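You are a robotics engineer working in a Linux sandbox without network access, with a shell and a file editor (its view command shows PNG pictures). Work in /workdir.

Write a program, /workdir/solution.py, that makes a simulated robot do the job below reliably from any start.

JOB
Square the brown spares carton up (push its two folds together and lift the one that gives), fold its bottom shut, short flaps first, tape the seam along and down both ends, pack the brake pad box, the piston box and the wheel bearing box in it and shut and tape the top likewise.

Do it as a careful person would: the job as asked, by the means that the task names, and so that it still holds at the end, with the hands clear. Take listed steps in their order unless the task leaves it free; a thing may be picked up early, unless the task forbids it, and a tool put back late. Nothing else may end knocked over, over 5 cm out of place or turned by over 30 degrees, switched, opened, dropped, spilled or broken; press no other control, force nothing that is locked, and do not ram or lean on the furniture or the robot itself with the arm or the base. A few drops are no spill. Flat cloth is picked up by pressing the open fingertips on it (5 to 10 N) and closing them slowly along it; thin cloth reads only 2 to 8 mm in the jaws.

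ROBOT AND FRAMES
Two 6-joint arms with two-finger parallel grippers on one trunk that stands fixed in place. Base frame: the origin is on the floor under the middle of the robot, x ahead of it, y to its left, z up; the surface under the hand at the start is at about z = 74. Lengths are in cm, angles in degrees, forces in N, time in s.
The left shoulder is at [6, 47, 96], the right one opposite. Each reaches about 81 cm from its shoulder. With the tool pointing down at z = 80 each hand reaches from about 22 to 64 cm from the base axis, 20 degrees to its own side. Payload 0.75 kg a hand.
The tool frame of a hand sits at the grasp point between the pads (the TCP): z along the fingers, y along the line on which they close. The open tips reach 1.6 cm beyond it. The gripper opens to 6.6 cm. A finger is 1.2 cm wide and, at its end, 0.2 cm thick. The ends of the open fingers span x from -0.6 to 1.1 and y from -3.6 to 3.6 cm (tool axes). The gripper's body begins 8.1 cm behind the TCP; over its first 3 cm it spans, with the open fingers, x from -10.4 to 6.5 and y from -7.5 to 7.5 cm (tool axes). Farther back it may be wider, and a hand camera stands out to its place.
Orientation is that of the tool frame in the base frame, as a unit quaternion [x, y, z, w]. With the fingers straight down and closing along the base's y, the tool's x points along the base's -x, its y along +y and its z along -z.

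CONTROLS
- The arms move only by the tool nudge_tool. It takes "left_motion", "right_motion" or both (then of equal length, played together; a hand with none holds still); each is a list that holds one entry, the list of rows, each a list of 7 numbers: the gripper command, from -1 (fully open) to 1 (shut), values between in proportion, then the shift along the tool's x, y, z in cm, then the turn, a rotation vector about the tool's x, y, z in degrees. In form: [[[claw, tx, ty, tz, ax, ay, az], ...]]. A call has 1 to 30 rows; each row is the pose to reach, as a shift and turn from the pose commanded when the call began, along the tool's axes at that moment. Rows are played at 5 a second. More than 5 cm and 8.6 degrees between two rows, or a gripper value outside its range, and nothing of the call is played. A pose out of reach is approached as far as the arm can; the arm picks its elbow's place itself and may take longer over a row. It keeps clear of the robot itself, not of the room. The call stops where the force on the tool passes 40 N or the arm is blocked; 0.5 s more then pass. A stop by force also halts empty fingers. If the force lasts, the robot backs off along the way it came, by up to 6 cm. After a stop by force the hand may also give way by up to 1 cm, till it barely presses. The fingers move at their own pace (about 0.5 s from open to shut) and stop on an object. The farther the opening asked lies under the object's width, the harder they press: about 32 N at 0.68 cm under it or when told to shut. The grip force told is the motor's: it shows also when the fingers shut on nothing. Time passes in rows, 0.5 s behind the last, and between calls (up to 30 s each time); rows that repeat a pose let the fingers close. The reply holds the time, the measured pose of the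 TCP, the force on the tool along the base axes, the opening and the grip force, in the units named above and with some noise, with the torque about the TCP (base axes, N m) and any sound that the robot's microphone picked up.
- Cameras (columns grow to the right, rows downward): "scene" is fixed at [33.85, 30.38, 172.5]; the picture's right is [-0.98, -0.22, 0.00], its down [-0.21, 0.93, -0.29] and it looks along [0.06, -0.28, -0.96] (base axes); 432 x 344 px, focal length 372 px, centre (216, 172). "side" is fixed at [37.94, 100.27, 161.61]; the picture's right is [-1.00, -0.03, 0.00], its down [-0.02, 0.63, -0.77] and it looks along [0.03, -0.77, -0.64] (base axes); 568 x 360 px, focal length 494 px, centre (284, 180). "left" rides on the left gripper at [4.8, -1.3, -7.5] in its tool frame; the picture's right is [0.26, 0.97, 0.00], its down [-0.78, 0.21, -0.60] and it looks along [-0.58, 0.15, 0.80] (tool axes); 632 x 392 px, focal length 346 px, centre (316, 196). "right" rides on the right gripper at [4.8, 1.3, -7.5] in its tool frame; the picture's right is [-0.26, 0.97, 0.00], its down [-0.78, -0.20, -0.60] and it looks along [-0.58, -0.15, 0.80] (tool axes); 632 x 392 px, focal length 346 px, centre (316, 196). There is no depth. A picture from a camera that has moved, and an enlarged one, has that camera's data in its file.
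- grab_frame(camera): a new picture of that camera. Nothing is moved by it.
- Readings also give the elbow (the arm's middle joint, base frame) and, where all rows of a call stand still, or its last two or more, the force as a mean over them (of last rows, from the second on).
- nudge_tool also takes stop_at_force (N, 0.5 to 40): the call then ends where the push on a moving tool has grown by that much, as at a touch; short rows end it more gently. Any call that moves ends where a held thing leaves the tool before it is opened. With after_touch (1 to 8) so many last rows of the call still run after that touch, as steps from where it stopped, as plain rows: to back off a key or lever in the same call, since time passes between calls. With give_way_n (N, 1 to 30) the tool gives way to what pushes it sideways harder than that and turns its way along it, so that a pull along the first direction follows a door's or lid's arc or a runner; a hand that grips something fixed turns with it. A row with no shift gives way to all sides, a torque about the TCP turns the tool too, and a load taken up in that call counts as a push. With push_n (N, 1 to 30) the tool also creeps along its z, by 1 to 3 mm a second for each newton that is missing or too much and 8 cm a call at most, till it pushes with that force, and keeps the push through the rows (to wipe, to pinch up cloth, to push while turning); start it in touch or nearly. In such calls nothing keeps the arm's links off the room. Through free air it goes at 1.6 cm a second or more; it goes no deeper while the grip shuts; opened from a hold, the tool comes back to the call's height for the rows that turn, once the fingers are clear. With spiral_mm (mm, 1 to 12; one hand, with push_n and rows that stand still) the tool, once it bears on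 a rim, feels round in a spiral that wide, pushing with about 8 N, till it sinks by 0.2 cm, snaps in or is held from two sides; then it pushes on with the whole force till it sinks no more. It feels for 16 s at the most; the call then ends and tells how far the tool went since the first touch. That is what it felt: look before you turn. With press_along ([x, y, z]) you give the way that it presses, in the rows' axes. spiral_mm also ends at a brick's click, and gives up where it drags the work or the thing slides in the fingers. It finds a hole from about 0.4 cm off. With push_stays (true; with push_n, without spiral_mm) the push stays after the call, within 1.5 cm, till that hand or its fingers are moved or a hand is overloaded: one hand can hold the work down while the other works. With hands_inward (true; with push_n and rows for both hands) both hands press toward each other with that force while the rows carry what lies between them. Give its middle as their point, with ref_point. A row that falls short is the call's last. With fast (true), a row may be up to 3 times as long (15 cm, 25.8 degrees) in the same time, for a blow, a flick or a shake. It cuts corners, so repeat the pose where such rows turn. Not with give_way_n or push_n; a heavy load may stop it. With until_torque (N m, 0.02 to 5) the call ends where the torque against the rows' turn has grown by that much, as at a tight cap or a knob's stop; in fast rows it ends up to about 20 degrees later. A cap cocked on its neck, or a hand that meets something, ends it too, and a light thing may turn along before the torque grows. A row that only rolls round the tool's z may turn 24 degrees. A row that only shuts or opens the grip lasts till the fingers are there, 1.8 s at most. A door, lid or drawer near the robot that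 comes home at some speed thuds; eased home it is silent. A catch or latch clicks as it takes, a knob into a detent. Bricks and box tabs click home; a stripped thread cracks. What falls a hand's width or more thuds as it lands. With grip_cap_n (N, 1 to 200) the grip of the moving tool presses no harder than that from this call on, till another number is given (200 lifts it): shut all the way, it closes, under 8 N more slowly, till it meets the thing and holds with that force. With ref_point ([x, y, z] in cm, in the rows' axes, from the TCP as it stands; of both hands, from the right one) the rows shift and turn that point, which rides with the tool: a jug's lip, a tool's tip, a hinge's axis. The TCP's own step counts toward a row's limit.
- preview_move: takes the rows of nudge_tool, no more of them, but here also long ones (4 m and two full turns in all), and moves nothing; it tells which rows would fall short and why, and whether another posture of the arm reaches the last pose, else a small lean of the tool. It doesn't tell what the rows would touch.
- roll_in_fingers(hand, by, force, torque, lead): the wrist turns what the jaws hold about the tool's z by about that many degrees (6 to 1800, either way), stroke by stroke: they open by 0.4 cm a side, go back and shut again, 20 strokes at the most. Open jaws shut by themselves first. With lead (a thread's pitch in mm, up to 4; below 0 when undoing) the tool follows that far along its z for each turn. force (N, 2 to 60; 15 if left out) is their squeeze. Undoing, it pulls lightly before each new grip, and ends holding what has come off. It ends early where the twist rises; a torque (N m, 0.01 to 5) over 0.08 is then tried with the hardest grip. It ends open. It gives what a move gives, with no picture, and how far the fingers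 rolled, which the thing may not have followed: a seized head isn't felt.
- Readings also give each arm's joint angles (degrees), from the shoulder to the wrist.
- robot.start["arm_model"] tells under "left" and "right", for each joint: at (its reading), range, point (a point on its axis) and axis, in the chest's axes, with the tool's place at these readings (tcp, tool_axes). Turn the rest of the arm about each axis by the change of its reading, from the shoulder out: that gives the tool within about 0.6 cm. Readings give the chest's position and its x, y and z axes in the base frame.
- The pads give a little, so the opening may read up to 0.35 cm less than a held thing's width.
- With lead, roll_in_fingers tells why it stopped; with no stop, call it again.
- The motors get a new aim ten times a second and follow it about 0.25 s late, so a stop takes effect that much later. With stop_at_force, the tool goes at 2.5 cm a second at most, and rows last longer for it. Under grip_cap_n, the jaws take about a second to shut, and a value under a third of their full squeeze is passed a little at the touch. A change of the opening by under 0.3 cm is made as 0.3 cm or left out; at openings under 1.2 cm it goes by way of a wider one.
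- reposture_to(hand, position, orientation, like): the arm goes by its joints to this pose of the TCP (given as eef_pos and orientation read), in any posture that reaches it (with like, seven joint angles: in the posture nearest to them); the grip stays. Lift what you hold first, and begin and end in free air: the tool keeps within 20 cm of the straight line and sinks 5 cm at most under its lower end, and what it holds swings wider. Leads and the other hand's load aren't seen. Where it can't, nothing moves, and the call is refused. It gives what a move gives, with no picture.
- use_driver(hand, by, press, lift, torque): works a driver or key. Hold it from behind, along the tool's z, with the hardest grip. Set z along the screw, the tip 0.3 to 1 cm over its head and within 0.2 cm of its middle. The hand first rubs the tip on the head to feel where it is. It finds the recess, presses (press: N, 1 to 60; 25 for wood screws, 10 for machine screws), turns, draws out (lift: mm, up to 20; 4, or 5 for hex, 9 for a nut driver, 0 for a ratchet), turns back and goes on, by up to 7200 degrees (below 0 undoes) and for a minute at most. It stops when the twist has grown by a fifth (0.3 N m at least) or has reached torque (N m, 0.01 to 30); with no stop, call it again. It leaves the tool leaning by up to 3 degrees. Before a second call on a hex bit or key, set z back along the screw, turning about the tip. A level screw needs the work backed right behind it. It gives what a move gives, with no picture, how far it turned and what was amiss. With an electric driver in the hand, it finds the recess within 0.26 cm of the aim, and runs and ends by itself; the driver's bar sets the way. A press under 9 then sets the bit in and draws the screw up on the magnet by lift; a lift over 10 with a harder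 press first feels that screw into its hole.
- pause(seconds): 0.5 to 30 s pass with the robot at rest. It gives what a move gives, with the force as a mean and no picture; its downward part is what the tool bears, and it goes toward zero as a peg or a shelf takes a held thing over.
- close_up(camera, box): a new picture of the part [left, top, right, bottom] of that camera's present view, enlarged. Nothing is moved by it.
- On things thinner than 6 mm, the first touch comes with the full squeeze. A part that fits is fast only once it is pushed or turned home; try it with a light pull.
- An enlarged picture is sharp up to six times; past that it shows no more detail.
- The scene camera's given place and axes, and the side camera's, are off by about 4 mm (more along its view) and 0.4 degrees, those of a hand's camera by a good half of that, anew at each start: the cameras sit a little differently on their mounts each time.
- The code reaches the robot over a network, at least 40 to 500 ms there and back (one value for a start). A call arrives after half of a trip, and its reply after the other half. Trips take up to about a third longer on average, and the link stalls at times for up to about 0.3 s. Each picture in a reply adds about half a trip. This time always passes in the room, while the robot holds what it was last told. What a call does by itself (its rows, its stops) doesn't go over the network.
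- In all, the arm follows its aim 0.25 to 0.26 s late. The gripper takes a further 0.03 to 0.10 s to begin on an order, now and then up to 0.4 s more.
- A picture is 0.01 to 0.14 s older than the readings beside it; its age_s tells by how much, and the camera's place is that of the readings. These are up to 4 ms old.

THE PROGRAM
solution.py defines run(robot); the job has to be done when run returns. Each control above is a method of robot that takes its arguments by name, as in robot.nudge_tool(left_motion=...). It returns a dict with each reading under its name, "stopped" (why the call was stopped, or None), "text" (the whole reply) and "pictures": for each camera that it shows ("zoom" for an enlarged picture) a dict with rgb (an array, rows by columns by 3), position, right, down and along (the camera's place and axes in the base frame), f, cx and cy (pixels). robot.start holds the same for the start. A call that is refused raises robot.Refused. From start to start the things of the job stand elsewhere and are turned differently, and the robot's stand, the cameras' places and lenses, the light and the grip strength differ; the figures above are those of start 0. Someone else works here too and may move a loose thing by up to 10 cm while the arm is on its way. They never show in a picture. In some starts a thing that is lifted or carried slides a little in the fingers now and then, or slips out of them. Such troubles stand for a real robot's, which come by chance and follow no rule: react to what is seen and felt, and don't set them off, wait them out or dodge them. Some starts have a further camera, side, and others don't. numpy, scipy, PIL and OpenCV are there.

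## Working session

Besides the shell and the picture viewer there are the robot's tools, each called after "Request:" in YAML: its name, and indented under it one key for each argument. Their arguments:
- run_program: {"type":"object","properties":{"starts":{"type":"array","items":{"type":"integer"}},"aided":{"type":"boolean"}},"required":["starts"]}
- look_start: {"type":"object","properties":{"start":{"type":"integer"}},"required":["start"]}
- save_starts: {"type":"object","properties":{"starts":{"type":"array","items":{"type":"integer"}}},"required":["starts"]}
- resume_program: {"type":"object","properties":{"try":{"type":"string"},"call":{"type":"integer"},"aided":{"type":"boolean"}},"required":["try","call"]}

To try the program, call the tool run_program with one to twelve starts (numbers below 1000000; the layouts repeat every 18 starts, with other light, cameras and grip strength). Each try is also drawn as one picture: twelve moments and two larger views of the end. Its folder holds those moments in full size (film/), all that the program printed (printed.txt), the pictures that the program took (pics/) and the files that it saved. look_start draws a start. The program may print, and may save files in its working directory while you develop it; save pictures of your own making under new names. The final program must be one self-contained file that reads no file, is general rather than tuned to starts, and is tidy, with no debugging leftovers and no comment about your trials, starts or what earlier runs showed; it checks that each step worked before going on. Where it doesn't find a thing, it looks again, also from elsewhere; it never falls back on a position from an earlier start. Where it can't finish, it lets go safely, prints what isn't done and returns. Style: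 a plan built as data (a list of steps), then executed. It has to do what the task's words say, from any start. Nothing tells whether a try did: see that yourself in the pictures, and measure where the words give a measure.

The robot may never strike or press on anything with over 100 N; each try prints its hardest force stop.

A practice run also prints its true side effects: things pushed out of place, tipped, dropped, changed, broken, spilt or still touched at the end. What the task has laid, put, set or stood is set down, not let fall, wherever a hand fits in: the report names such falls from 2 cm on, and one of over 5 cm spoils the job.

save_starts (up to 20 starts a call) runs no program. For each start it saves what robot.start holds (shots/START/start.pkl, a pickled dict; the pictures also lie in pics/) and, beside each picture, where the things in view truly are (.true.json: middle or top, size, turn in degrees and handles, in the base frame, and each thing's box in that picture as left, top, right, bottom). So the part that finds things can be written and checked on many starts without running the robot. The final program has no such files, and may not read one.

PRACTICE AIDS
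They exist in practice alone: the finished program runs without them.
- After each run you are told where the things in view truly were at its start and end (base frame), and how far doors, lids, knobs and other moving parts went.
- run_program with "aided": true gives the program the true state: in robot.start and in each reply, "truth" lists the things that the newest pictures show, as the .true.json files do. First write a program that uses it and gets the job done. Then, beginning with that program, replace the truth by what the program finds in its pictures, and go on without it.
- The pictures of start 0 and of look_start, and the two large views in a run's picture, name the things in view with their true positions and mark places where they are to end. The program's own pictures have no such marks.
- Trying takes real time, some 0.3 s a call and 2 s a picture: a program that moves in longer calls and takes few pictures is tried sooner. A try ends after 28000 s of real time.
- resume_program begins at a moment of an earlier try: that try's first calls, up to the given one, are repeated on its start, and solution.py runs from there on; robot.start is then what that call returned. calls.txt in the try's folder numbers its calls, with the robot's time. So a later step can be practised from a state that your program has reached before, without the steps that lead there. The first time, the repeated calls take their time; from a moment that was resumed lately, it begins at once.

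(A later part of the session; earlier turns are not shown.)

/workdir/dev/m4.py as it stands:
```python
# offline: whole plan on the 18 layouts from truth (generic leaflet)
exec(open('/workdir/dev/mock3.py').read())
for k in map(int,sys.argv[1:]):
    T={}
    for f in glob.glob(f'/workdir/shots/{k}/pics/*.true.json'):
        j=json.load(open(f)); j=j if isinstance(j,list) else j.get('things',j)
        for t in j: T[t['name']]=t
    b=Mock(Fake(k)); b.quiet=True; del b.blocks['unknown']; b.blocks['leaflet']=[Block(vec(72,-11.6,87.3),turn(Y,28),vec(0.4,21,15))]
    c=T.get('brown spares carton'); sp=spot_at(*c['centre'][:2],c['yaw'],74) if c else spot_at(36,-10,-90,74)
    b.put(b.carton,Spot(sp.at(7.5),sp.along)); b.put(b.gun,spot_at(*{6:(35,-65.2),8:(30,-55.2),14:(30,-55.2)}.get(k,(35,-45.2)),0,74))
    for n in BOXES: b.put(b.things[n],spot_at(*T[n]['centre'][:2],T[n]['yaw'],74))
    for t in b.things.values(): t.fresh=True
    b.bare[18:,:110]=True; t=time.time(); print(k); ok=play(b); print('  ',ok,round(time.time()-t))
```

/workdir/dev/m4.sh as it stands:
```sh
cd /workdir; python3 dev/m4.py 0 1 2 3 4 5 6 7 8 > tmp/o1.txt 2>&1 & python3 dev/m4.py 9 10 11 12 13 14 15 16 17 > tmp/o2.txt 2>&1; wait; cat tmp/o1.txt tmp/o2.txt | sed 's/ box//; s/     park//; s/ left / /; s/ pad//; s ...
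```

```bash
cd /workdir && wc -l src/*.py && cat src/j_job.py
```

```text
   133 src/a_geom.py
   266 src/b_arm.py
   148 src/c_room.py
   132 src/d_cal.py
    83 src/e_fit.py
   102 src/f_look.py
   149 src/g_things.py
   200 src/h_find.py
    91 src/i_poses.py
   627 src/j_job.py
    28 src/y_plan.py
    12 src/z_run.py
  1971 total

# --------------------------------------------------------------------------- the job
# Where the carton is worked on, chosen for the reach of both arms, and the room that it needs there.
TAPE_PLACE, PACK_PLACE = spot_at(39.7, -15.8, -100, LEVEL), spot_at(40.5, 0.5, -90, LEVEL)
WORK_PLACE = Block(vec(41, -12, LEVEL), np.eye(3), vec(14, 23.5, 9))
# Where the hand goes in the carton with each box: its place, direction and lean, and how it takes the box.
Slot = namedtuple('Slot', 'along across direction lean first_lean ahead depth on')
SLOTS = {BRAKE: Slot(-5, 3.1, 126, 32, 26, 2.2, -0.15, None), PISTON: Slot(5.5, 2.7, 47, 27, 27, 0.8, 0, None),
         BEARING: Slot(-5, 3.1, 126, 32, 32, 1.7, 0.3, BRAKE)}
FLOOR, LOWEST = 0.75, 5.4                   # heights of the carton's inner floor, and of the TCP as deep as the hand fits in
# Where the tape has to lie: along the carton, and up from the middle of its walls.
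SEAM, LEGS = [(along, 5.3) for along in range(-10, 11, 2)], list(product((-10.9, 10.9), (4.3, 2.5, 0.6)))


def gap_between(points, blocks):
    """The least level distance of the points from the blocks."""
    return min((np.linalg.norm(np.maximum(np.abs((points - middle) @ axes) - half, 0), axis=1).min()
                for middle, axes, half in blocks), default=np.inf)


def footprint(spot, size):
    return spot.holds([np.mgrid[-0.5:0.5:5j, -0.5:0.5:3j, 0:1:2j].reshape(3, -1).T * size])[0]


def strip_shows(views, body, track):
    """Tells whether the colour is stronger than on the card beside it, all along the track. Glare may wash it out in a view."""
    def contrast(view, along, up):
        points = vec([body.at(along, across, up) for across in (-3.4, 3.4, -1.7, -0.9, 0.9, 1.7)])
        strength = cv2.remap(cv2.blur(view.tints[1], (3, 3)), np.float32(view.pixels(points)), None, cv2.INTER_LINEAR)[0]
        faced = up > 5 or (view.place - body.middle) @ body.along / along > 1.5
        return strength[2:].max() / strength[:2].max() if faced and strength[:2].min() > 0.07 else 0

    return all(any(contrast(view, *point) > 1.33 for view in views) for point in track)


class Job(Watcher):
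    """The steps of the job. Each looks first, does what is still to do, and checks the result."""

    def __init__(self, robot):
        super().__init__(robot)
        self.fold_push = 15                 # N; raised when the fold does not give
        self.opened = False                 # whether the folds were pushed before
        self.gun_home = None                # where the gun was taken from, till it is back there

    def both(self, stages, **options):
        self.move({hand: [stage[hand] for stage in stages] for hand in HANDS}, **options)

    def ready_both(self, stages):
        self.get_ready({hand: [stage[hand] for stage in stages] for hand in HANDS}, CARTON)
        return self.confirm(self.carton, *HANDS)

    @property
    def body(self):
        """The middle of the standing carton's walls."""
        return self.carton.spot.raised(MIDDLES[self.carton.form.stance])

    @property
    def flat_place(self):
        """Where the carton is opened: far enough from the gun to leave the right hand room."""
        return spot_at(40.5, max(-9.5, self.gun.spot.middle[1] + 39.5), -90, LEVEL)

    # ------------------------------------------------------------------ moving the carton
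    def bring(self, goal):
        for play in (1.3, 1.6, 2, 2.5):
            self.see(self.carton)
            if self.carton.spot.near(goal, play, 3 * play):
                return
            if self.carton.form.stance == LYING:
                self.drag(goal)
            elif self.carton.form.stance == BOTTOM_UP:
                self.carry(goal, self.carton.form, (MIDDLES[BOTTOM_UP],) * 2, lift=1.5)
            else:
                self.carry(goal, self.carton.form, (6.5, 6.5), lean=65)
        raise Trouble('the carton could not be brought to its place')

    def drag(self, goal):
        """Slides the lying carton over the table, pressed flat. The left hand helps where it reaches."""
        start, high, paths = self.carton.spot, 15 * sin(self.carton.form.wall), {}
        for hand, point in (('right', (5, 0)), ('left', (-16, -6))):
            at, pull = partial(on_flat, point), 2.5 * unit(goal.at(*point) - start.at(*point))
            ways = [at(start, 11 + high / 2), at(start, 1), at(start), at(start, 0, -4 * Z), at(start, 0, -8 * Z),
                    *[at(start.toward(goal, share), 0, pull - 8 * Z) for share in np.linspace(0.05, 1, 6)],
                    at(goal), at(goal, 5 + high)]
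            if hand == 'right' or self.can(hand, ways, CARTON):
                paths[hand] = ways
        self.get_ready(paths, CARTON)
        self.confirm(self.carton, *paths)
        self.move({hand: ways[1:4] for hand, ways in paths.items()}, speed=1.1, hold=2)
        felt = {hand: (self.arms[hand].point(TIP) - ways[3].p) * Z for hand, ways in paths.items()}
        for part in (slice(4, -2), slice(-2, None)):
            self.move({hand: [way._replace(p=way.p + felt[hand]) for way in ways[part]] for hand, ways in paths.items()},
                      speed=1.1, spin=3, hold=1)
        self.put(self.carton, goal)

    def carry(self, goal, form, heights, rolls=(0, 0), lift=0, lean=86):
        """Takes the carton between both hands to the goal, rolling it about its length on the way."""
        start = self.carton.spot

        def at(share, up, gap=0, push=6):
            height, roll = (a + share * (b - a) for a, b in (heights, rolls))
            return between_hands(start.toward(goal, share), height + up, roll, gap, push, lean)

        take = [at(0, 0, 3.5, 0), at(0, 0, 1, 0), at(0, 0, 0, 0), at(0, 0)]
        bring = [at(share, lift) for share in np.linspace(0, 1, 7)]
        leave = [at(1, 0.1), at(1, 0.1, 0, 0), at(1, 0.1, 3.5, 0)]
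        self.ready_both(take + bring + leave)
        self.both(take[1:], speed=0.7, hold=3)
        self.both(bring, speed=1.5, spin=5)
        self.put(self.carton, goal, form)
        self.both(leave[:1], speed=0.8, hold=1)
        self.both(leave[1:], speed=0.8)

    def square(self):
        """Opens the flat carton by its two folds, and creases it past square so that it stays open."""
        self.clear_work_place()
        if self.carton.form.stance != LYING or self.carton.form.wall >= SQUARE:
            return
        self.bring(self.flat_place)
        self.crease_folds(self.lift_fold())
        self.locate(self.carton)
        if self.carton.form.wall < SQUARE:
            raise Trouble('the carton has not stayed square')

    def fold_stages(self):
        """The lying carton's lower wall, and the stages in which the fingertips come to its folds and lift one.
        Folds that were opened before give at once."""
        spot, wall = self.carton.spot, self.carton.form.wall
        front, middle = Spot(spot.at(-7.5 * cos(wall)), spot.along), max(30, wall + 15)

        def pushing(angle, share=1):
            share *= 1 if wall < FLAT + 2 else min(1, (angle - wall + 10) / 50)
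            return at_folds(front, angle, share * np.interp(angle, [8, 16, 30, 40, 86], [self.fold_push, 11, 8, 6, 2.5]))

        come = [at_folds(front, wall, 0, gap, lift) for gap, lift in ((2, 4), (1.3, 0.5), (0.6, 0.1), (0.4, 0))]
        push = [pushing(wall, share) for share in np.linspace(0.1, 1, 10)] + [pushing(wall + 3), pushing(wall + 6)]
        begin, rise = ([pushing(angle) for angle in np.linspace(*ends, 7)[1:]] for ends in ((wall + 6, middle), (middle, 86)))
        return front, come, push, begin, rise

    def lift_fold(self):
        """Pushes the folds together and lifts the right one till the short walls stand. Returns the lower wall."""
        front, come, push, begin, rise = self.fold_stages()
        views = self.ready_both(come + begin + rise)
        if self.opened:
            self.measure_wall(views)
            front, come, push, begin, rise = self.fold_stages()
        self.opened = True
        self.both(come[1:2], speed=1.2)
        self.both(come[2:], speed=0.4)
        self.both(push[:-2], hold=1)
        self.mark('push')
        self.both(push[-2:], speed=0.2)
        self.mark('give')
        self.both(begin, speed=0.6)
        self.mark('mid')
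        if not -2.5 < (self.astray('right') - self.astray('left')) @ front.along < 1:
            self.fold_push += 3
            self.both([push[3], push[0], *come[1::-1]], speed=0.6)
            raise Trouble('the fold has not given')
        self.both(rise, speed=0.8)
        self.mark('risen')
        return front

    def crease_folds(self, front):
        """Pins the right wall upright and lifts the left fold, so that the walls bend well past square."""
        hinge = Spot(vec(*self.arms['left'].point(LEAD)[:2], LEVEL) + 21.3 * front.along, front.along)
        for angles in ((0,), (5, 10, 15, 20), (30, 37, 43)):
            self.both([past_square(hinge, angle) for angle in angles], speed=0.5, spin=3, hold=2, stop_at_force=20)
            self.mark(f'past{angles[-1]}')
            if angles[-1] < 30 and (self.astray('right')[2] < -0.8 or self.astray('left') @ front.along < -0.9):
                self.both([past_square(hinge, 0, 1), *(at_folds(front, angle) for angle in (80, 60, 40)),
                           at_folds(front, 30, 0, 3), at_folds(front, 30, 0, 3, 6)], speed=1)
                raise Trouble('a fingertip has slipped from its fold')
        self.both([past_square(hinge, angle, 1) for angle in (35, 25, 15, 5, 0)], speed=1.5)
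        self.move({'left': [Way(hinge.at(-25.3, 0, 1.5), at=LEAD)]}, speed=1.5)
        self.move({'right': [Way(hinge.at(up=18), at=LEAD)]}, speed=1)
        self.put(self.carton, Spot(hinge.at(-9.2), hinge.along), Form(LYING, 80))

    def stand_up(self):
        self.square()
        if self.carton.form.stance == LYING:
            self.carry(PACK_PLACE, Form(BOTTOM_UP), (7.7, MIDDLES[BOTTOM_UP]), (0, 90), lift=5.5)
            self.locate(self.carton)
        if self.carton.form.stance == LYING:
            raise Trouble('the carton has not been stood up')

    def turn_over(self):
        """Open and upright the carton has the same outline as shut and bottom up; the tape tells them apart."""
        self.clear_work_place()
        if self.carton.form.stance == BOTTOM_UP:
            self.carry(PACK_PLACE, Form(UPRIGHT), (8.9, 8.9), (-90, 90), lift=4.5)
        if strip_shows(self.locate(self.carton), self.carton.spot.raised(MIDDLES[BOTTOM_UP]), SEAM):
            self.reshape(stance=BOTTOM_UP, shorts=85, front=90, back=90)
            raise Trouble('the carton has not been turned over')

    # ------------------------------------------------------------------ folding
    def fold(self):
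        """Folds the short flaps in, and the long ones over them."""
        self.see(self.carton)
        creases = {'shorts': self.crease_shorts, 'front': partial(self.crease, -1), 'back': partial(self.crease, 1)}
        for flaps, crease in creases.items():
            if not getattr(self.carton.form, flaps):
                self.clear_work_place()
                self.bring(PACK_PLACE)
                crease()
                if not self.rule_out(self.locate(self.carton), **{flaps: 0}):
                    self.reshape(**{flaps: 0})
                    raise Trouble('the flaps have not stayed folded')

    def reshape(self, **angles):
        self.put(self.carton, self.carton.spot, self.carton.form._replace(**angles))

    def crease_shorts(self):
        """Folds both short flaps in at once under spread fingertips, which keep the carton square."""
        at = partial(on_short_flaps, self.body, 0)
        come = [at(0, 5.5, lift, push, wall=self.carton.form.wall) for lift, push in ((4.5, 0), (1.5, 0), (0, 0), (-0.1, 1.5))]
        crease = [at(angle, reach, 0, 18 / reach) for angle, reach in
                  ((6, 5.5), (20, 5.5), (35, 5.5), (50, 5.2), (65, 4.7), (80, 4.3), (95, 4), (105, 4))]
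        leave = [at(90, 4), at(65, 4, 1), at(45, 3, 2), at(90, -4, 4.5)]
        self.ready_both(come + crease + leave)
        self.both(come[1:2], speed=0.8)
        self.both(come[2:] + crease[:2], speed=0.3)
        self.mark('shorts20')
        self.both(crease[2:], speed=0.6, hold=5)
        self.mark('shorts')
        self.both(leave, speed=1.2)
        self.reshape(wall=90, shorts=PRESSED)

    def crease(self, flap):
        """Holds the short flaps down and creases one long flap over them."""
        at, shorts = partial(on_short_flaps, self.body, flap), self.carton.form.shorts
        come = [at(90, -4, 4), at(shorts, 3.3, 1.5), at(shorts + 5, 3.3), at(92, 2.8, 0, 4)]
        down = partial(at, 100, 2.5, 0, 6)
        crease = [down(roll) for roll in range(0, 81, 10)] + [down(80, gap) for gap in (6.2, 5.7, 5.2, 4.8, 4.4)]
        leave = [down(80, 5.5), down(80), down(40), down(), at(90, 2.5, 1.5), at(90, -4, 3.5)]
        self.ready_both(come + crease + leave)
        self.both(come[1:], speed=0.7)
        self.mark('astride')
        self.both(crease, speed=0.8, spin=5, hold=3)
        self.both(leave, speed=1.2)
        self.reshape(shorts=85, **{'front' if flap < 0 else 'back': CREASED})

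    def shut_flaps(self):
        """Presses both long flaps flat at once; the left hand stays to hold them."""
        body = self.body

        def at(angle, lift=0, push=0):
            (left, down), (right, force) = (on_long_flap(body, flap, along, 5.5, angle, lift, push)
                                            for flap, along in ((-1, 0), (1, 3)))
            return {'left': holding(body)._replace(p=left, force=down),
                    'right': Way(right, leaning(-body.along, 45), SHUT, force, PAD)}

        come = [at(25, 4), at(28, 0.8)]
        press = [at(angle, 0, push) for angle, push in ((31, 0.5), (40, 1.3), (52, 2.3), (65, 3.3), (78, 4), (90, 5))]
        hold = [holding(body, across=2, lift=0.5, push=3), holding(body, across=2, push=8), holding(body)]
        leave = [at(90, lift)['right'] for lift in (0, 3, 8)]
        self.ready_both(come + press + [{'left': left, 'right': right} for left, right in zip(hold, leave)])
        self.both(come[1:], speed=1.2)
        self.both(press, speed=0.6)
        self.mark('pressed')
        self.move({'left': hold}, speed=0.6, hold=1)
        self.move({'right': leave}, speed=1.5)
        self.reshape(front=90, back=90)
        if not self.shows_shut(self.locate(self.carton, self.end_views())):
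            raise Trouble('the flaps are not held shut')

    def shows_shut(self, views):
        return self.carton.form.front == 90 and all(self.rule_out(views, back=angle) for angle in (CREASED, PRESSED))

    def end_views(self):
        """Low pictures of the carton's ends by the hands that are free."""
< truncated lines 285-375 >
...), spot.axes @ gun.resting(gun.form)[1][:, 2]
        others = [block for name in (CARTON, 'leaflet', 'platform') for block in self.blocks[name]]
        for toward in sorted((-upward, upward), key=lambda way: gap_between([hub + 11 * way], others) < 1):
            for hand, lean, direction in product(reversed(HANDS), (0, 30), range(0, 360, 45)):
                ways = [Way(hub + far * toward + up * Z, leaning(about_z(direction) @ toward, lean), SHUT, at=TIP)
                        for far, up in ((-5, 8), (-5, 3.8), (3, 3.8), (3, 9))]
                if self.can(hand, ways, GUN):
                    self.get_ready({hand: ways}, GUN)
                    self.move({hand: ways[1:]}, speed=1)
                    self.put(gun, Spot(spot.middle + 3 * toward, spot.along), PLATE_UP if toward @ upward > 0 else PLATE_DOWN)
                    return True
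        return False

    def lift_gun(self):
        """Lifts the lying gun and lays it down at its place. One that lies plate up is taken with the hand turned
        round, so that it swings through in the fingers. Tells whether there was a way."""
        gun, spot, arm = self.gun, self.gun.spot, self.arms['right']
        grip, turned = spot.at(*gun.rested(GRIP, gun.form) + 0.2 * Z), gun.form == PLATE_UP
        for first, last, ahead in product((4, 25, -20, 40), (10, 25, 0), (8, 0)):
            low, high = (leaning(spot.along, lean) @ about_z(180 * turned) for lean in (first, last))
            ways = [Way(grip - 7 * low[:, 2], low, OPEN), Way(grip, low), Way(grip + ahead * spot.along + 27 * Z, high)]
            if self.can('right', ways, GUN):
                self.get_ready({'right': ways}, GUN)
                self.confirm(gun, 'right')
                self.grasp('right', gun, spot, ways[1], 2.1, 200)
                arm.load = GUN_MASS / 2, np.zeros(3)
                self.move({'right': ways[2:]}, speed=1.5)
                gun.form, arm.hold = PLATE_DOWN, Hold(gun, PINCH, 119 - last if turned else 61 + last)
                self.mark('lifted')
                self.return_gun()
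                return True
        return False

    def start_strip(self):
        """Sticks the tape to the left end and rolls it up and along the seam."""
        roller, hold = self.roller, partial(holding, self.body)
        self.move({'right': [roller(26, 0, 20, across=7), roller(15, 3, 35, across=9), roller(0, 3, 45, across=11),
                             roller(-14, 3, 45, across=9), roller(-15.5, 2, 38)]})
        self.see_gun()
        self.move({'right': [roller(-14.2, -1, 28), roller(-13.2, -6.4, 13)]}, speed=1.5)
        self.settle('right')
        self.mark('wall')
        self.heard = ''
        self.move({'right': [roller(-11.85, -6.4, 13), roller(-11.85, -6.1, 13, (4, 0))]}, speed=0.4)
        for up, push in ((-5.7, 7.5), (-5.4, 8.5), (-5.1, 9.5)):
            self.move({'right': [roller(-11.85, up, 13, (push, 0))]}, speed=0.4, hold=4)
            self.mark('stick')
            if 'rip' in self.heard:
                break
        self.move({'right': [roller(-11.85, -4, 17, (6.5, 1.5)), roller(-11.85, -1.6, 22, (5.5, 1.5))]}, speed=0.4)
        self.mark('up')
        self.move({'right': [roller(-11.85, -0.3, 24, (3.5, 1.5)), roller(-11.6, 1, 24, (2.5, 0.5)),
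                             roller(-10.6, 1.2, 24, (2, -0.5)), roller(-8.4, 1, 24, (2, -2.5))]}, speed=0.3)
        self.mark('edge')
        self.check_tape()
        self.move({'left': [Way(None), hold(0, 0.5, 0.8, 0), hold(0, -6.2, 0.8, 0), hold(0, -6.2, 0, 11)]}, speed=1)
        self.move({'right': [roller(along, 1, slant, (3.5, -push))
                             for along, slant, push in ((-7.5, 24, 3), (-6, 24, 7), (0, 27, 7), (8, 34, 7))]}, speed=0.6)
        self.mark('top')
        self.check_tape()

    def check_tape(self):
        if 'rip' not in self.heard.split('snap')[-1]:
            raise Trouble('the tape does not come off the roll')

    def end_strip(self):
        """Rolls the tape over the right edge and down that end, and cuts it there."""
        roller, hold = self.roller, partial(holding, self.body)
        self.move({'left': [hold(0, -6.2, 0, 0), hold(0, -6.2, 1, 0), hold(-2, 0.5, 1, 0), hold(-2, 0.5)]}, speed=1)
        self.move({'right': [roller(9.5, 1, 40, (3.5, -7)), roller(11, 1, 44, (2.5, -3)), roller(13.2, 1, 48, (1, 0)),
                             roller(13.2, -0.8, 54)]}, speed=0.4, spin=2)
        self.mark('off')
        self.settle('right')
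        self.move({'right': [roller(11.85, -1.3, 54), roller(11.85, -1.3, 54, (-5, -1))]}, speed=0.4, hold=2)
        self.mark('over')
        self.heard, depth, arm = '', 4, self.arms['right']
        for slant in (54, 50, 44, 38, 30):
            self.move({'right': [roller(11.85, -depth, slant, (-5, -1.5))]}, speed=0.4, spin=2)
            self.mark(f'down{slant}')
            if 'snap' in self.heard:
                break
            depth += np.clip(arm.point(arm.at)[2] - self.body.at(up=5.25 - 5.5)[2], 0, 1.5)
        self.move({'right': [roller(11.85, -depth, slant), roller(14.5, -depth + 0.5, slant), roller(19, 1, 25)]}, speed=1)

    def tape_shows(self):
        """Tells whether the carton's flaps are shut under a strip that runs along the seam and down each end."""
        views = self.locate(self.carton, self.end_views())
        return self.shows_shut(views) and strip_shows(views, self.body, SEAM + LEGS)

    # ------------------------------------------------------------------ boxes
    def grasp(self, hand, thing, spot, way, width, squeeze):
        arm = self.arms[hand]
        self.move({hand: [way]}, speed=1.5)
        self.move({hand: [Way(None, claw=SHUT)]}, hold=5, grip_cap_n=squeeze)
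        if abs(self.width(hand) - width) > 0.6:
            raise Trouble(f'the fingers have not closed on the {thing.name}')
        p, R = arm.pose
        arm.hold = Hold(thing, (p + R @ PIN - spot.middle) @ spot.axes * (1, 0, 1), heading((-R[2, 2], -R[2, 0])))
        thing.spot = spot
        del self.blocks[thing.name]

    def release(self, hand, spot, away, claw=OPEN):
        arm = self.arms[hand]
        thing, arm.hold, arm.load = arm.hold.thing, None, None
        self.move({hand: [Way(None, claw=claw)]}, hold=4)
        self.put(thing, spot)
        self.move({hand: [away._replace(claw=claw)]}, speed=1.5)

    def pick(self, hand, box, spot, ways):
        self.get_ready({hand: ways}, box.name)
        self.confirm(box, hand)
        self.grasp(hand, box, spot, ways[1], box.form[1], 15)
        self.move({hand: ways[2:]}, speed=1.5)

    def set_down(self, hand, spots):
        """Sets the held box level on the table, at the first of the spots that the hand can get to."""
        arm = self.arms[hand]
        for spot in spots:
            if self.can(hand, ways := with_box(arm.hold, spot)[:3], 'table', room=0):
                self.get_ready({hand: ways}, 'table')
                with suppress(Trouble):
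                    self.see_hold(hand)
                _, low, down, away = with_box(arm.hold, spot)
                self.move({hand: [low, down]}, speed=1, hold=1)
                return self.release(hand, spot, away)
        raise Trouble(f'there is no place to set the {arm.hold.thing.name} down')

    def into_carton(self, box, spot, height=LOWEST):
        slot = SLOTS[box.name]
        R = leaning(about_z(slot.direction) @ spot.along, slot.lean)
        return [Way(spot.at(slot.along, slot.across, up), R) for up in (19 + box.form[2], height)]

    def packing_grasps(self, box, spot, carton):
        """Hands and ways that take a box standing at the spot as its place in the carton needs."""
        slot, grasps, blocks = SLOTS[box.name], [], self.blocks
        self.blocks = {**blocks, CARTON: blocks_round(carton, Carton.shape_of(Form(UPRIGHT)))}
        for hand in HANDS:
            for end in spot.both_ways:
                ways = on_box(end, slot.first_lean, min(slot.ahead, box.form[0] / 4), box.form[2] - slot.depth)
                if self.can(hand, ways, box.name) and self.can(hand, self.into_carton(box, carton), CARTON, *BOXES):
                    grasps.append((hand, end, ways))
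        self.blocks = blocks
        return grasps

    def in_the_way(self, spot, size, more=0):
        track = [block for share in (0, 0.33, 0.67, 1)
                 for block in blocks_round(self.carton.spot.toward(self.flat_place, share), [np.vstack(self.carton.shape)])]
        left_hand = Block(self.flat_place.at(-26.5, 0.5), np.eye(3), vec(5.5, 10, 9))
        return gap_between(footprint(spot, size), [WORK_PLACE, left_hand, *track]) < 0.5 + more

    def clear_work_place(self):
        """Sets aside the boxes that are in the way of the work, or that could not be packed from where they stand."""
        for thing in self.carton, *self.loose_boxes:
            self.see(thing)
        flat = self.carton.form.wall < SQUARE
        for box in sorted(self.loose_boxes, key=lambda box: -box.spot.middle[1]):
            if self.in_the_way(box.spot, box.form) or flat and not self.packing_grasps(box, box.spot, PACK_PLACE):
                self.set_aside(box)

    def set_aside(self, box):
        """Moves a box out of the way, to where it can be packed from; one hand may pass it to the other by way of
        the table. Tells whether there was a way."""
        def final(hand, spot):
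            return not self.in_the_way(spot, box.form, 1) and self.packing_grasps(box, spot, PACK_PLACE)

        def passing(hand, spot):
            return any(self.can(OTHER[hand], on_box(end, 20, 0, box.form[2] - 2), box.name) for end in spot.both_ways)

        return any(self.shift(box, tilts, final) or self.shift(box, tilts, passing) and self.shift(box, [0], final)
                   for tilts in ([0], [-9, 9], [-17, 17]))

    def shift(self, box, tilts, suits):
        """Moves a box to the nearest free spot that suits. Tells whether there was one."""
        height, grasps = max(2.3, box.form[2] - 1.2), {}
        for ahead, lean, hand, end, tilt in product((0, -box.form[0] / 4), (20, 35, 5, 48), HANDS, box.spot.both_ways, tilts):
            if self.can(hand, ways := on_box(end, lean, ahead, height, tilt), box.name):
                grasps.setdefault((hand, lean), (end, ahead, ways))
        for spot in self.free_spots(box) if grasps else []:
            for (hand, lean), (end, ahead, ways) in grasps.items():
                if self.can(hand, on_box(spot, lean, ahead, height), box.name, room=10):
                    if not suits(hand, spot):
                        break
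                    self.pick(hand, box, end, ways)
                    self.set_down(hand, [spot])
                    self.locate(box)
                    return True
        return False

    def free_spots(self, box):
        """Spots of the table with room for a box, the roomy and near ones first, in a slightly random order."""
        others = [block for name, blocks in self.blocks.items() if name not in ('table', 'platform', box.name)
                  for block in blocks]
        places = sorted(((x, y) for x in range(24, 65, 2) for y in range(-40, 60, 2)),
                        key=lambda place: np.linalg.norm(place - box.spot.middle[:2]) + 2 * self.dice.random())
        for room in (3, 1.5):
            for x, y in places:
                for direction in (-30, 0, -60, 30, -90, 60, 90):
                    spot = spot_at(x, y, direction, LEVEL)
                    points = footprint(spot, box.form)
                    if gap_between(points, others) > room and self.table_round(points) > room:
                        yield spot

    def pack(self, name):
        box, slot = self.things[name], SLOTS[name]
        self.bring(PACK_PLACE)
        if not box.fresh and self.lies_in_carton(box):
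            self.blocks.pop(name, None)
            return
        self.locate(box)
        if not self.packing_grasps(box, box.spot, self.carton.spot) and not self.set_aside(box):
            self.bring(TAPE_PLACE)
            self.set_aside(box)
            self.bring(PACK_PLACE)
        grasps = self.packing_grasps(box, box.spot, self.carton.spot)
        if not grasps:
            raise Trouble(f'the {name} cannot be taken as the carton needs')
        hand, end, ways = grasps[0]
        arm = self.arms[hand]
        self.pick(hand, box, end, ways)
        self.get_ready({hand: self.into_carton(box, self.carton.spot)}, CARTON, 'table')
        slide, _, swing = self.see_hold(hand)
        if abs(slide) > 1 or abs(swing) > 12:
            raise Trouble(f'the {name} has slid in the fingers')
        below = -(arm.hold.points(box.shape[0]) @ arm.pose_of(arm.aim)[1].T)[:, 2].min()
        floor = FLOOR + (self.things[slot.on].form[2] if slot.on else 0)
        above, down = self.into_carton(box, self.carton.spot, max(LOWEST, floor + below))
        self.move({hand: [down]}, speed=1.2, hold=2)
        self.release(hand, self.carton.spot, above, max(OPEN, claw_for(self.width(hand) + 1)))
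        del self.blocks[name]
        if not self.lies_in_carton(box):
            raise Trouble(f'the {name} does not show in the carton')

    def lies_in_carton(self, box):
        views = self.locate(self.carton)
        inside = self.carton.spot.holds([CORNERS * (10, 7, 4) + 5 * Z])
        return max((likeness(view, box.colours)[cover(view, inside) > 0] > 0.5).sum() for view in views) > 400

    # ------------------------------------------------------------------ ending
    def withdraw(self):
        for hand in HANDS:
            self.stand_back(hand)

    def recover(self):
        """Puts down what the hands hold, and takes them away from the work."""
        for thing in self.things.values():
            thing.fresh = False
        for hand in reversed(HANDS):
            arm = self.arms[hand]
            self.move({hand: [Way(None)]}, hold=6)
            if arm.hold and self.width(hand) < 1:
                thing = arm.hold.thing
                self.put(thing, Spot(vec(*arm.pose[0][:2], LEVEL), thing.spot.along))
                arm.hold = arm.load = None
            self.back_off(hand)
            if arm.hold and arm.hold.thing is self.gun:
                self.return_gun()
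            elif arm.hold:
                self.set_down(hand, chain([arm.hold.thing.spot], self.free_spots(arm.hold.thing)))

    def back_off(self, hand):
        """Takes a hand that is close to something a little way off, in the direction that frees it most."""
        arm, clearance = self.arms[hand], self.gauge(hand, ['table'])
        p, R = arm.pose_of(arm.aim)
        shifts = [3 * unit(shift) for shift in (-R[:, 2], Z, *(Z + about_z(angle) @ X * 2 for angle in range(0, 360, 45)))]
        ends = [(q, shift) for shift in shifts if (q := arm.nearest(p + shift, R, arm.aim)) is not None and arm.room(q) > 2]
        if ends and self.gauge(hand)(arm.aim) < 2:
            self.move({hand: [Way(p + max(ends, key=lambda end: min(3, clearance(end[0])))[1])]}, speed=1)
```

```bash
cd /workdir && (time bash dev/m4.sh) 2>&1 | tail -30 | cut -c1-200
```

```text
0  brake (36 31) -> (60 30) -90  bearing (50 30) -> (52 32) -90    True 6
 1  brake (34 24) -> (52 26) -90  piston (46 15) -> (62 28) 0    True 7
 2  piston (36 22) -> (62 16) -60  brake (52 9) -> (64 34) 0    True 10
 3  piston (52 17) -> (52 18) -90  brake (31 6) -> (54 28) 0  bearing (52 5) -> (62 16) -60    True 7
 4  piston (51 13) -> (52 18) -90  brake (35 12) -> (54 28) 0  bearing (62 8) -> (62 16) -60    True 7
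 5  piston (42 27) -> (52 30) 0  bearing (55 10) -> (58 14) -30  brake (32 8) -> (62 24) 30    True 9
 6  brake (33 3) -> (52 18) -90  piston (45 1) -> (62 16) 0  bearing (55 -2) -> (62 26) -30    True 12
 7  piston (56 10) -> (54 30) 30  brake (38 9) -> (44 36) 0    True 13
 8  piston (35 24) -> (38 32) 0  bearing (37 10) -> (52 18) -60  brake (58 7) -> (62 18) -60    True 7
 9  bearing (44 7) -> (52 18) -90  brake (30 6) -> (54 28) 0  piston right (57 -0) -> (44 8) 30  piston (44 8) -> (62 16) 0    True 16
 10  brake (47 5) -> (54 18) -30  piston (34 -2) -> (58 26) -30  bearing right (60 -8) -> (60 -20) 90    True 12
 11  bearing (42 27) -> (52 26) 0  piston (50 12) -> (56 18) 0  brake (33 8) -> (54 34) 0    True 10
 12  piston (37 26) -> (52 26) 0  brake (41 14) -> (60 16) 0    True 7
 13  piston (40 18) -> (52 18) -90  brake (38 1) -> (62 20) -60  bearing (50 1) -> (52 28) 0    True 12
 14  brake (54 16) -> (54 18) -30  piston (35 5) -> (36 32) 0  bearing (52 4) -> (64 20) -60    True 9
 15  piston (32 16) -> (52 24) 0  bearing (55 14) -> (58 14) -30  brake (42 6) -> (64 22) -30    True 10
 16  piston (51 29) -> (52 30) 0  bearing (32 26) -> (54 20) -30  brake (48 10) -> (64 22) -60    True 7
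 17  piston (33 24) -> (52 22) 0  bearing (46 8) -> (64 16) 0  brake (30 4) -> (54 32) -30    True 11
 

real	1m33.655s
user	2m49.257s
sys	0m0.888s
```

```bash
cd /workdir && sed -n 283,378p src/j_job.py
```

```text
            return
        self.see(self.gun)
        self.clear_work_place()
        self.bring(TAPE_PLACE)
        self.shut_flaps()
        self.take_gun()
        self.start_strip()
        self.end_strip()
        self.return_gun()
        self.move({'left': [holding(self.body, -2, 0.5, 0, 0), holding(self.body, -2, 0, 9, 0)]}, speed=1.5)
        self.fetch_gun()
        if not self.tape_shows():
            raise Trouble('the tape does not hold the seam and both ends')

    def roller(self, *place, **options):
        return with_roller(self.arms['right'].hold, self.body, *place, **options)

    def take_gun(self):
        """Lifts the gun by its handle, so that it swings down in the fingers and hangs from them."""
        arm, at = self.arms['right'], partial(on_gun, self.gun.spot, GRIP)
        come = [at(0, 4, 7)._replace(claw=OPEN), at(0, 4, 0.2)]
        rise = [at(tilt, 4 + tilt / 2, 0.2) for tilt in (10, 20, 30, 40, 50, 58)] + [at(58, 34, 6)]
        self.get_ready({'right': come + rise}, GUN)
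        self.confirm(self.gun, 'right')
        self.grasp('right', self.gun, self.gun.spot, come[1], 2.1, 200)
        self.gun_home = self.gun_home or self.gun.spot
        arm.load = GUN_MASS / 2, np.zeros(3)
        self.move({'right': rise}, speed=1.8)
        arm.hold = Hold(self.gun, PINCH, 95)
        lean = 34
        for play in (3, 3, 4, 8):
            self.see_gun()
            lack = PIVOT - arm.hold.pivot
            if lack < play:
                return
            lean += min(lack, 18)
            self.move({'right': [at(58, lean, lean / 2 - 11)]}, spin=2, hold=2)
            arm.hold = arm.hold.moved(0, 0, min(lack, 18))
        raise Trouble('the tape gun does not hang as it should')

    def see_gun(self):
        arm = self.arms['right']
        self.see_hold('right')
        arm.load = GUN_MASS, arm.hold.points(GUN_MIDDLE)

    def return_gun(self):
        """Stands the gun on its nose and lays it down where it lay."""
        arm, spot = self.arms['right'], self.gun_home
        lean = min(arm.hold.pivot - 64, 46)

        def at(share, lift=0.2):
            grip = share * (arm.hold.pinch - PIN @ arm.hold.axes) + (1 - share) * (GRIP - X)
            tilt = share * (arm.hold.pivot - lean)
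            return on_gun(spot, grip, tilt, np.interp(tilt, [0, 64], [4, lean]), lift)

        self.get_ready({'right': [at(1, 7), at(1, 1)]}, 'table')
        with suppress(Trouble):
            self.see_gun()
        self.move({'right': [at(1, 1)]}, speed=1.5, spin=4)
        arm.load = GUN_MASS / 2, np.zeros(3)
        self.move({'right': [at(share) for share in np.linspace(0.88, 0, 8)]}, speed=1.5)
        self.release('right', spot, at(0, 8))

    def fetch_gun(self):
        """Checks that the gun lies in its place, and brings it back there if it has slipped from the fingers."""
        gun = self.gun
        for _ in range(5):
            self.locate(gun)
            if gun.form == PLATE_DOWN and gun.spot.near(self.gun_home, 3, 15):
                self.gun_home = None
                return
            if not (self.lift_gun() if gun.form in (PLATE_DOWN, PLATE_UP) else self.tip_gun()):
                self.bring(PACK_PLACE)
        raise Trouble('the tape gun could not be brought back')

    def tip_gun(self):
        """Pushes the gun over from its edge, onto its plate if there is room. Tells whether there was a way."""
        gun, spot = self.gun, self.gun.spot
        hub, upward = spot.at(*gun.rested(HUB, gun.form)), spot.axes @ gun.resting(gun.form)[1][:, 2]
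        others = [block for name in (CARTON, 'leaflet', 'platform') for block in self.blocks[name]]
        for toward in sorted((-upward, upward), key=lambda way: gap_between([hub + 11 * way], others) < 1):
            for hand, lean, direction in product(reversed(HANDS), (0, 30), range(0, 360, 45)):
                ways = [Way(hub + far * toward + up * Z, leaning(about_z(direction) @ toward, lean), SHUT, at=TIP)
                        for far, up in ((-5, 8), (-5, 3.8), (3, 3.8), (3, 9))]
                if self.can(hand, ways, GUN):
                    self.get_ready({hand: ways}, GUN)
                    self.move({hand: ways[1:]}, speed=1)
                    self.put(gun, Spot(spot.middle + 3 * toward, spot.along), PLATE_UP if toward @ upward > 0 else PLATE_DOWN)
                    return True
        return False

    def lift_gun(self):
        """Lifts the lying gun and lays it down at its place. One that lies plate up is taken with the hand turned
        round, so that it swings through in the fingers. Tells whether there was a way."""
        gun, spot, arm = self.gun, self.gun.spot, self.arms['right']
        grip, turned = spot.at(*gun.rested(GRIP, gun.form) + 0.2 * Z), gun.form == PLATE_UP
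```

```bash
cd /workdir && cat src/g_things.py src/y_plan.py src/z_run.py
```

```text
# --------------------------------------------------------------------------- the things of the job
CARTON, GUN, BRAKE, PISTON, BEARING = 'carton', 'tape gun', 'brake pad box', 'piston box', 'wheel bearing box'
BOXES = {BRAKE: ('red', (9, 5, 3)), PISTON: ('blue', (7.5, 5.4, 5.2)), BEARING: ('yellow', (8, 4.6, 2.8))}
LYING, BOTTOM_UP, UPRIGHT = 'lying', 'bottom up', 'upright'
MIDDLES = {BOTTOM_UP: 12.55, UPRIGHT: 5.35}         # height of the middle of the standing carton's walls
FLAT, SQUARE = 2, 68                                # angles between the walls: when flat, and the least that will do
CREASED, PRESSED = 28, 51                           # to where a flap springs back, from creasing and from lying flat

# The gun lies on its side plate. Its axes run from the handle to the roller, to the side of the roll, and up.
GUN_MASS, GUN_MIDDLE, ROLLER = 0.4, vec(11, 1.5, 2.9), vec(23.75, -3.55, 2.9)
HANDLE = [CORNERS * (6.5, 1, 1.6) + (0.5, 0, 2.9), CORNERS * (0.75, 1, 0.85) + (6.25, 0, 1.15)]
PLATE = vec(*[(u, v, w) for u, v in ((5.5, -1.2), (5.5, 3.8), (16.2, 3.8), (24, -2.8), (23.4, -3.6)) for w in (0, 0.3)])
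ROLL = [vec(*[(u, v, w) for u, v in outline for w in (0.5, 5.3)]) for outline in
        ([(13 + 5 * cos(a), 2.95 + 5 * sin(a)) for a in range(0, 360, 15)], [(16.6, 6.4), (23, -4.2)])]
HUB = vec(13, 2.95, 2.9)
PLATE_DOWN, PLATE_UP, ON_ROLL, ON_BACK = (0, 0), (180, -3), (-90, -21), (90, -7)    # how it may rest: its roll and pitch
PIN = vec(1.2, 0, 0.9)                              # the point of the pads about which a held thing swings
PINCH = vec(1, 0, 0.9)                              # the point of the hanging gun that lies there

# The carton's stance, the angle between its walls, and the angles by which its upper flaps are folded in.
Form = namedtuple('Form', 'stance wall shorts front back', defaults=(90, 0, 0, 0))


class Thing:
    """Something of the job, as it was last seen. Its form is what may differ about its shape, a list of convex hulls."""
    directions = range(-180, 180, 20)       # in which it is sought
    firmness = 150                          # the least number of pixels that have to pin it down

    def __init__(self, name, colours, form):
        self.name, self.colours, self.form, self.spot = name, colours, form, None
        self.fresh = False                  # whether it was left alone since it was seen

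    @property
    def shape(self):
        return self.shape_of(self.form)

    @property
    def likely(self):
        """The forms in which it is sought."""
        return [self.form]

    def mask(self, view, spot, form):
        """The pixels in which its colours would show."""
        return cover(view, spot.holds(self.shape_of(form)))


class Carton(Thing):
    directions = range(-160, -10, 20)

    @staticmethod
    @lru_cache(None)
    def shape_of(form):
        slant = 7.5 * vec(cos(form.wall), sin(form.wall), 0)
        folds = [-10.5 * X - slant, 10.5 * X - slant, 10.5 * X + slant, -10.5 * X + slant]
        walls, flaps = [], []
        for k, (angle, half) in enumerate(((form.front, 5.05), (form.shorts, 4.7), (form.back, 5.05), (form.shorts, 4.7))):
            start, end = folds[k], folds[(k + 1) % 4]
            along = unit(end - start)
            out, foot = cross(along, Z), 5.35 if form.stance == UPRIGHT else half + 7.5
            walls.append(vec(*[fold + up * Z + face * out
                               for fold in (start, end) for up in (-foot, half) for face in (0, 0.35)]))
            flap, normal = Z * cos(angle) - out * sin(angle), Z * sin(angle) + out * cos(angle)
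            flaps.append(vec(*[edge + 0.17 * out + half * Z + reach * flap + face * normal
                               for edge in (start + 0.1 * along, end - 0.1 * along)
                               for reach in (0, 7.5) for face in (-0.17, 0.17)]))
        if form.stance == LYING:
            return [hull[:, [0, 2, 1]] + (0.35 + slant[1]) * Z for hull in walls + flaps]
        return [hull + MIDDLES[form.stance] * Z for hull in [np.vstack(walls), *flaps]]

    @staticmethod
    def variants(form):
        if form.stance == LYING:
            return [Form(LYING, wall) for wall in (FLAT, 7, 13, 22, 32, 44, 56, 68, 80, 90)] + [Form(BOTTOM_UP)]
        changes = [dict.fromkeys(flaps, angle) for flaps in (['front'], ['back'], ['front', 'back'])
                   for angle in (0, CREASED, PRESSED)]
        changes += [{'shorts': angle} for angle in (0, PRESSED, 85)]
        if form.stance == BOTTOM_UP and not form.shorts:
            changes += [{'wall': wall} for wall in (45, 60, 72, 82, 90, 100)] + [{'stance': LYING, 'wall': 80}]
        return [form._replace(**change) for change in changes]


class Gun(Thing):
    likely = [PLATE_DOWN, PLATE_UP, ON_ROLL, ON_BACK]
    balls = vec(*[(u, 0, 2.9, 1.9) for u in (-4.5, -1.5, 1.5, 4.5)], (8, 0, 1.4, 2.6), (17, -1, 1.4, 2.6), (20, -2, 1.4, 2.2),
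                *[(13 + 2.6 * cos(a), 2.95 + 2.6 * sin(a), 2.9, 3.2) for a in range(0, 360, 60)],
                *[(23, -3, w, 1.7) for w in (1.3, 2.9, 4.5)])

    @staticmethod
    @lru_cache(None)
    def resting(form):
        """The gun's origin and axes, in the axes of the spot at which it rests in that way."""
        axes = about_y(form[1]) @ turn(X, form[0])
        return -2.9 * axes[:, 2] * (1, 1, 0) - (np.vstack([*HANDLE, *ROLL, PLATE]) @ axes[2]).min() * Z, axes

    def rested(self, points, form):
        origin, axes = self.resting(form)
        return origin + points @ axes.T

    def shape_of(self, form):
        return [self.rested(hull, form) for hull in HANDLE + ROLL]

    def variants(self, form):
        return self.likely

    def mask(self, view, spot, form):
        plate, = spot.holds([self.rested(PLATE, form)])
        hides = (view.place - plate[0]) @ (plate[1] - plate[0]) < 0
        return np.uint8(super().mask(view, spot, form) > cover(view, [plate] * int(hides)))


class Box(Thing):
    """Its form is its length, width and height as it stands: on its bottom, its side or its end."""
    directions, firmness = range(0, 180, 30), 20

    @property
    def balls(self):
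        length, width, height = self.form
        return vec(*[(u * length, 0, height / 2, math.hypot(width, height) / 2) for u in (-0.3, 0, 0.3)])

    def shape_of(self, form):
        return [(CORNERS + Z) * form / 2]

    def variants(self, form):
        length, width, height = BOXES[self.name][1]
        return [(length, width, height), (width, height, length)] + [(length, height, width)] * (width - height > 0.5)


class Hold(namedtuple('Hold', 'thing pinch pivot')):
    """How a thing sits in the fingers: its own point that the pads pinch, and the angle by which it has swung down."""

    @cached_property
    def axes(self):
        return leaning(X, self.pivot).T

    def points(self, own):
        """Points of the thing in the tool's axes."""
        return PIN + (own - self.pinch) @ self.axes.T

    def moved(self, along, up, swing):
        return Hold(self.thing, self.pinch + (along, 0, up), self.pivot + swing)

    @cached_property
    def balls(self):
        return np.c_[self.points(self.thing.balls[:, :3]), self.thing.balls[:, 3]]


def blocks_round(spot, hulls):
    return [Block(spot.at(*(hull.max(0) + hull.min(0)) / 2), spot.axes, np.ptp(hull, axis=0) / 2) for hull in hulls]

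# --------------------------------------------------------------------------- the plan
Step = namedtuple('Step', 'words action')
PLAN = [Step('calibrate the arms', Job.calibrate),
        Step('find the things', Job.survey),
        Step('square the carton up', Job.square),
        Step('stand it bottom up', Job.stand_up),
        Step('fold its bottom shut', Job.fold),
        Step('tape its bottom', Job.tape),
        Step('turn it over', Job.turn_over),
        *[Step(f'pack the {name}', partial(Job.pack, name=name)) for name in BOXES],
        Step('fold its top shut', Job.fold),
        Step('tape its top', Job.tape),
        Step('take the hands away', Job.withdraw)]
TRIES = 8


def carry_out(job, step):
    """Tells whether the step worked; after a trouble the hands let go safely and try anew."""
    for attempt in range(TRIES):
        try:
            if attempt:
                job.recover()
            step.action(job)
            return True
        except (Trouble, job.robot.Refused) as trouble:
            print(f'Trouble at "{step.words}": {trouble}')
    return False


def run(robot):
    job = Job(robot)
    for number, step in enumerate(PLAN):
        if not carry_out(job, step):
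            for action in (job.recover, job.withdraw):
                with suppress(Trouble, robot.Refused):
                    action()
            print('Not done:', '; '.join(step.words for step in PLAN[number:]))
            return
    print('The job is done.')
```

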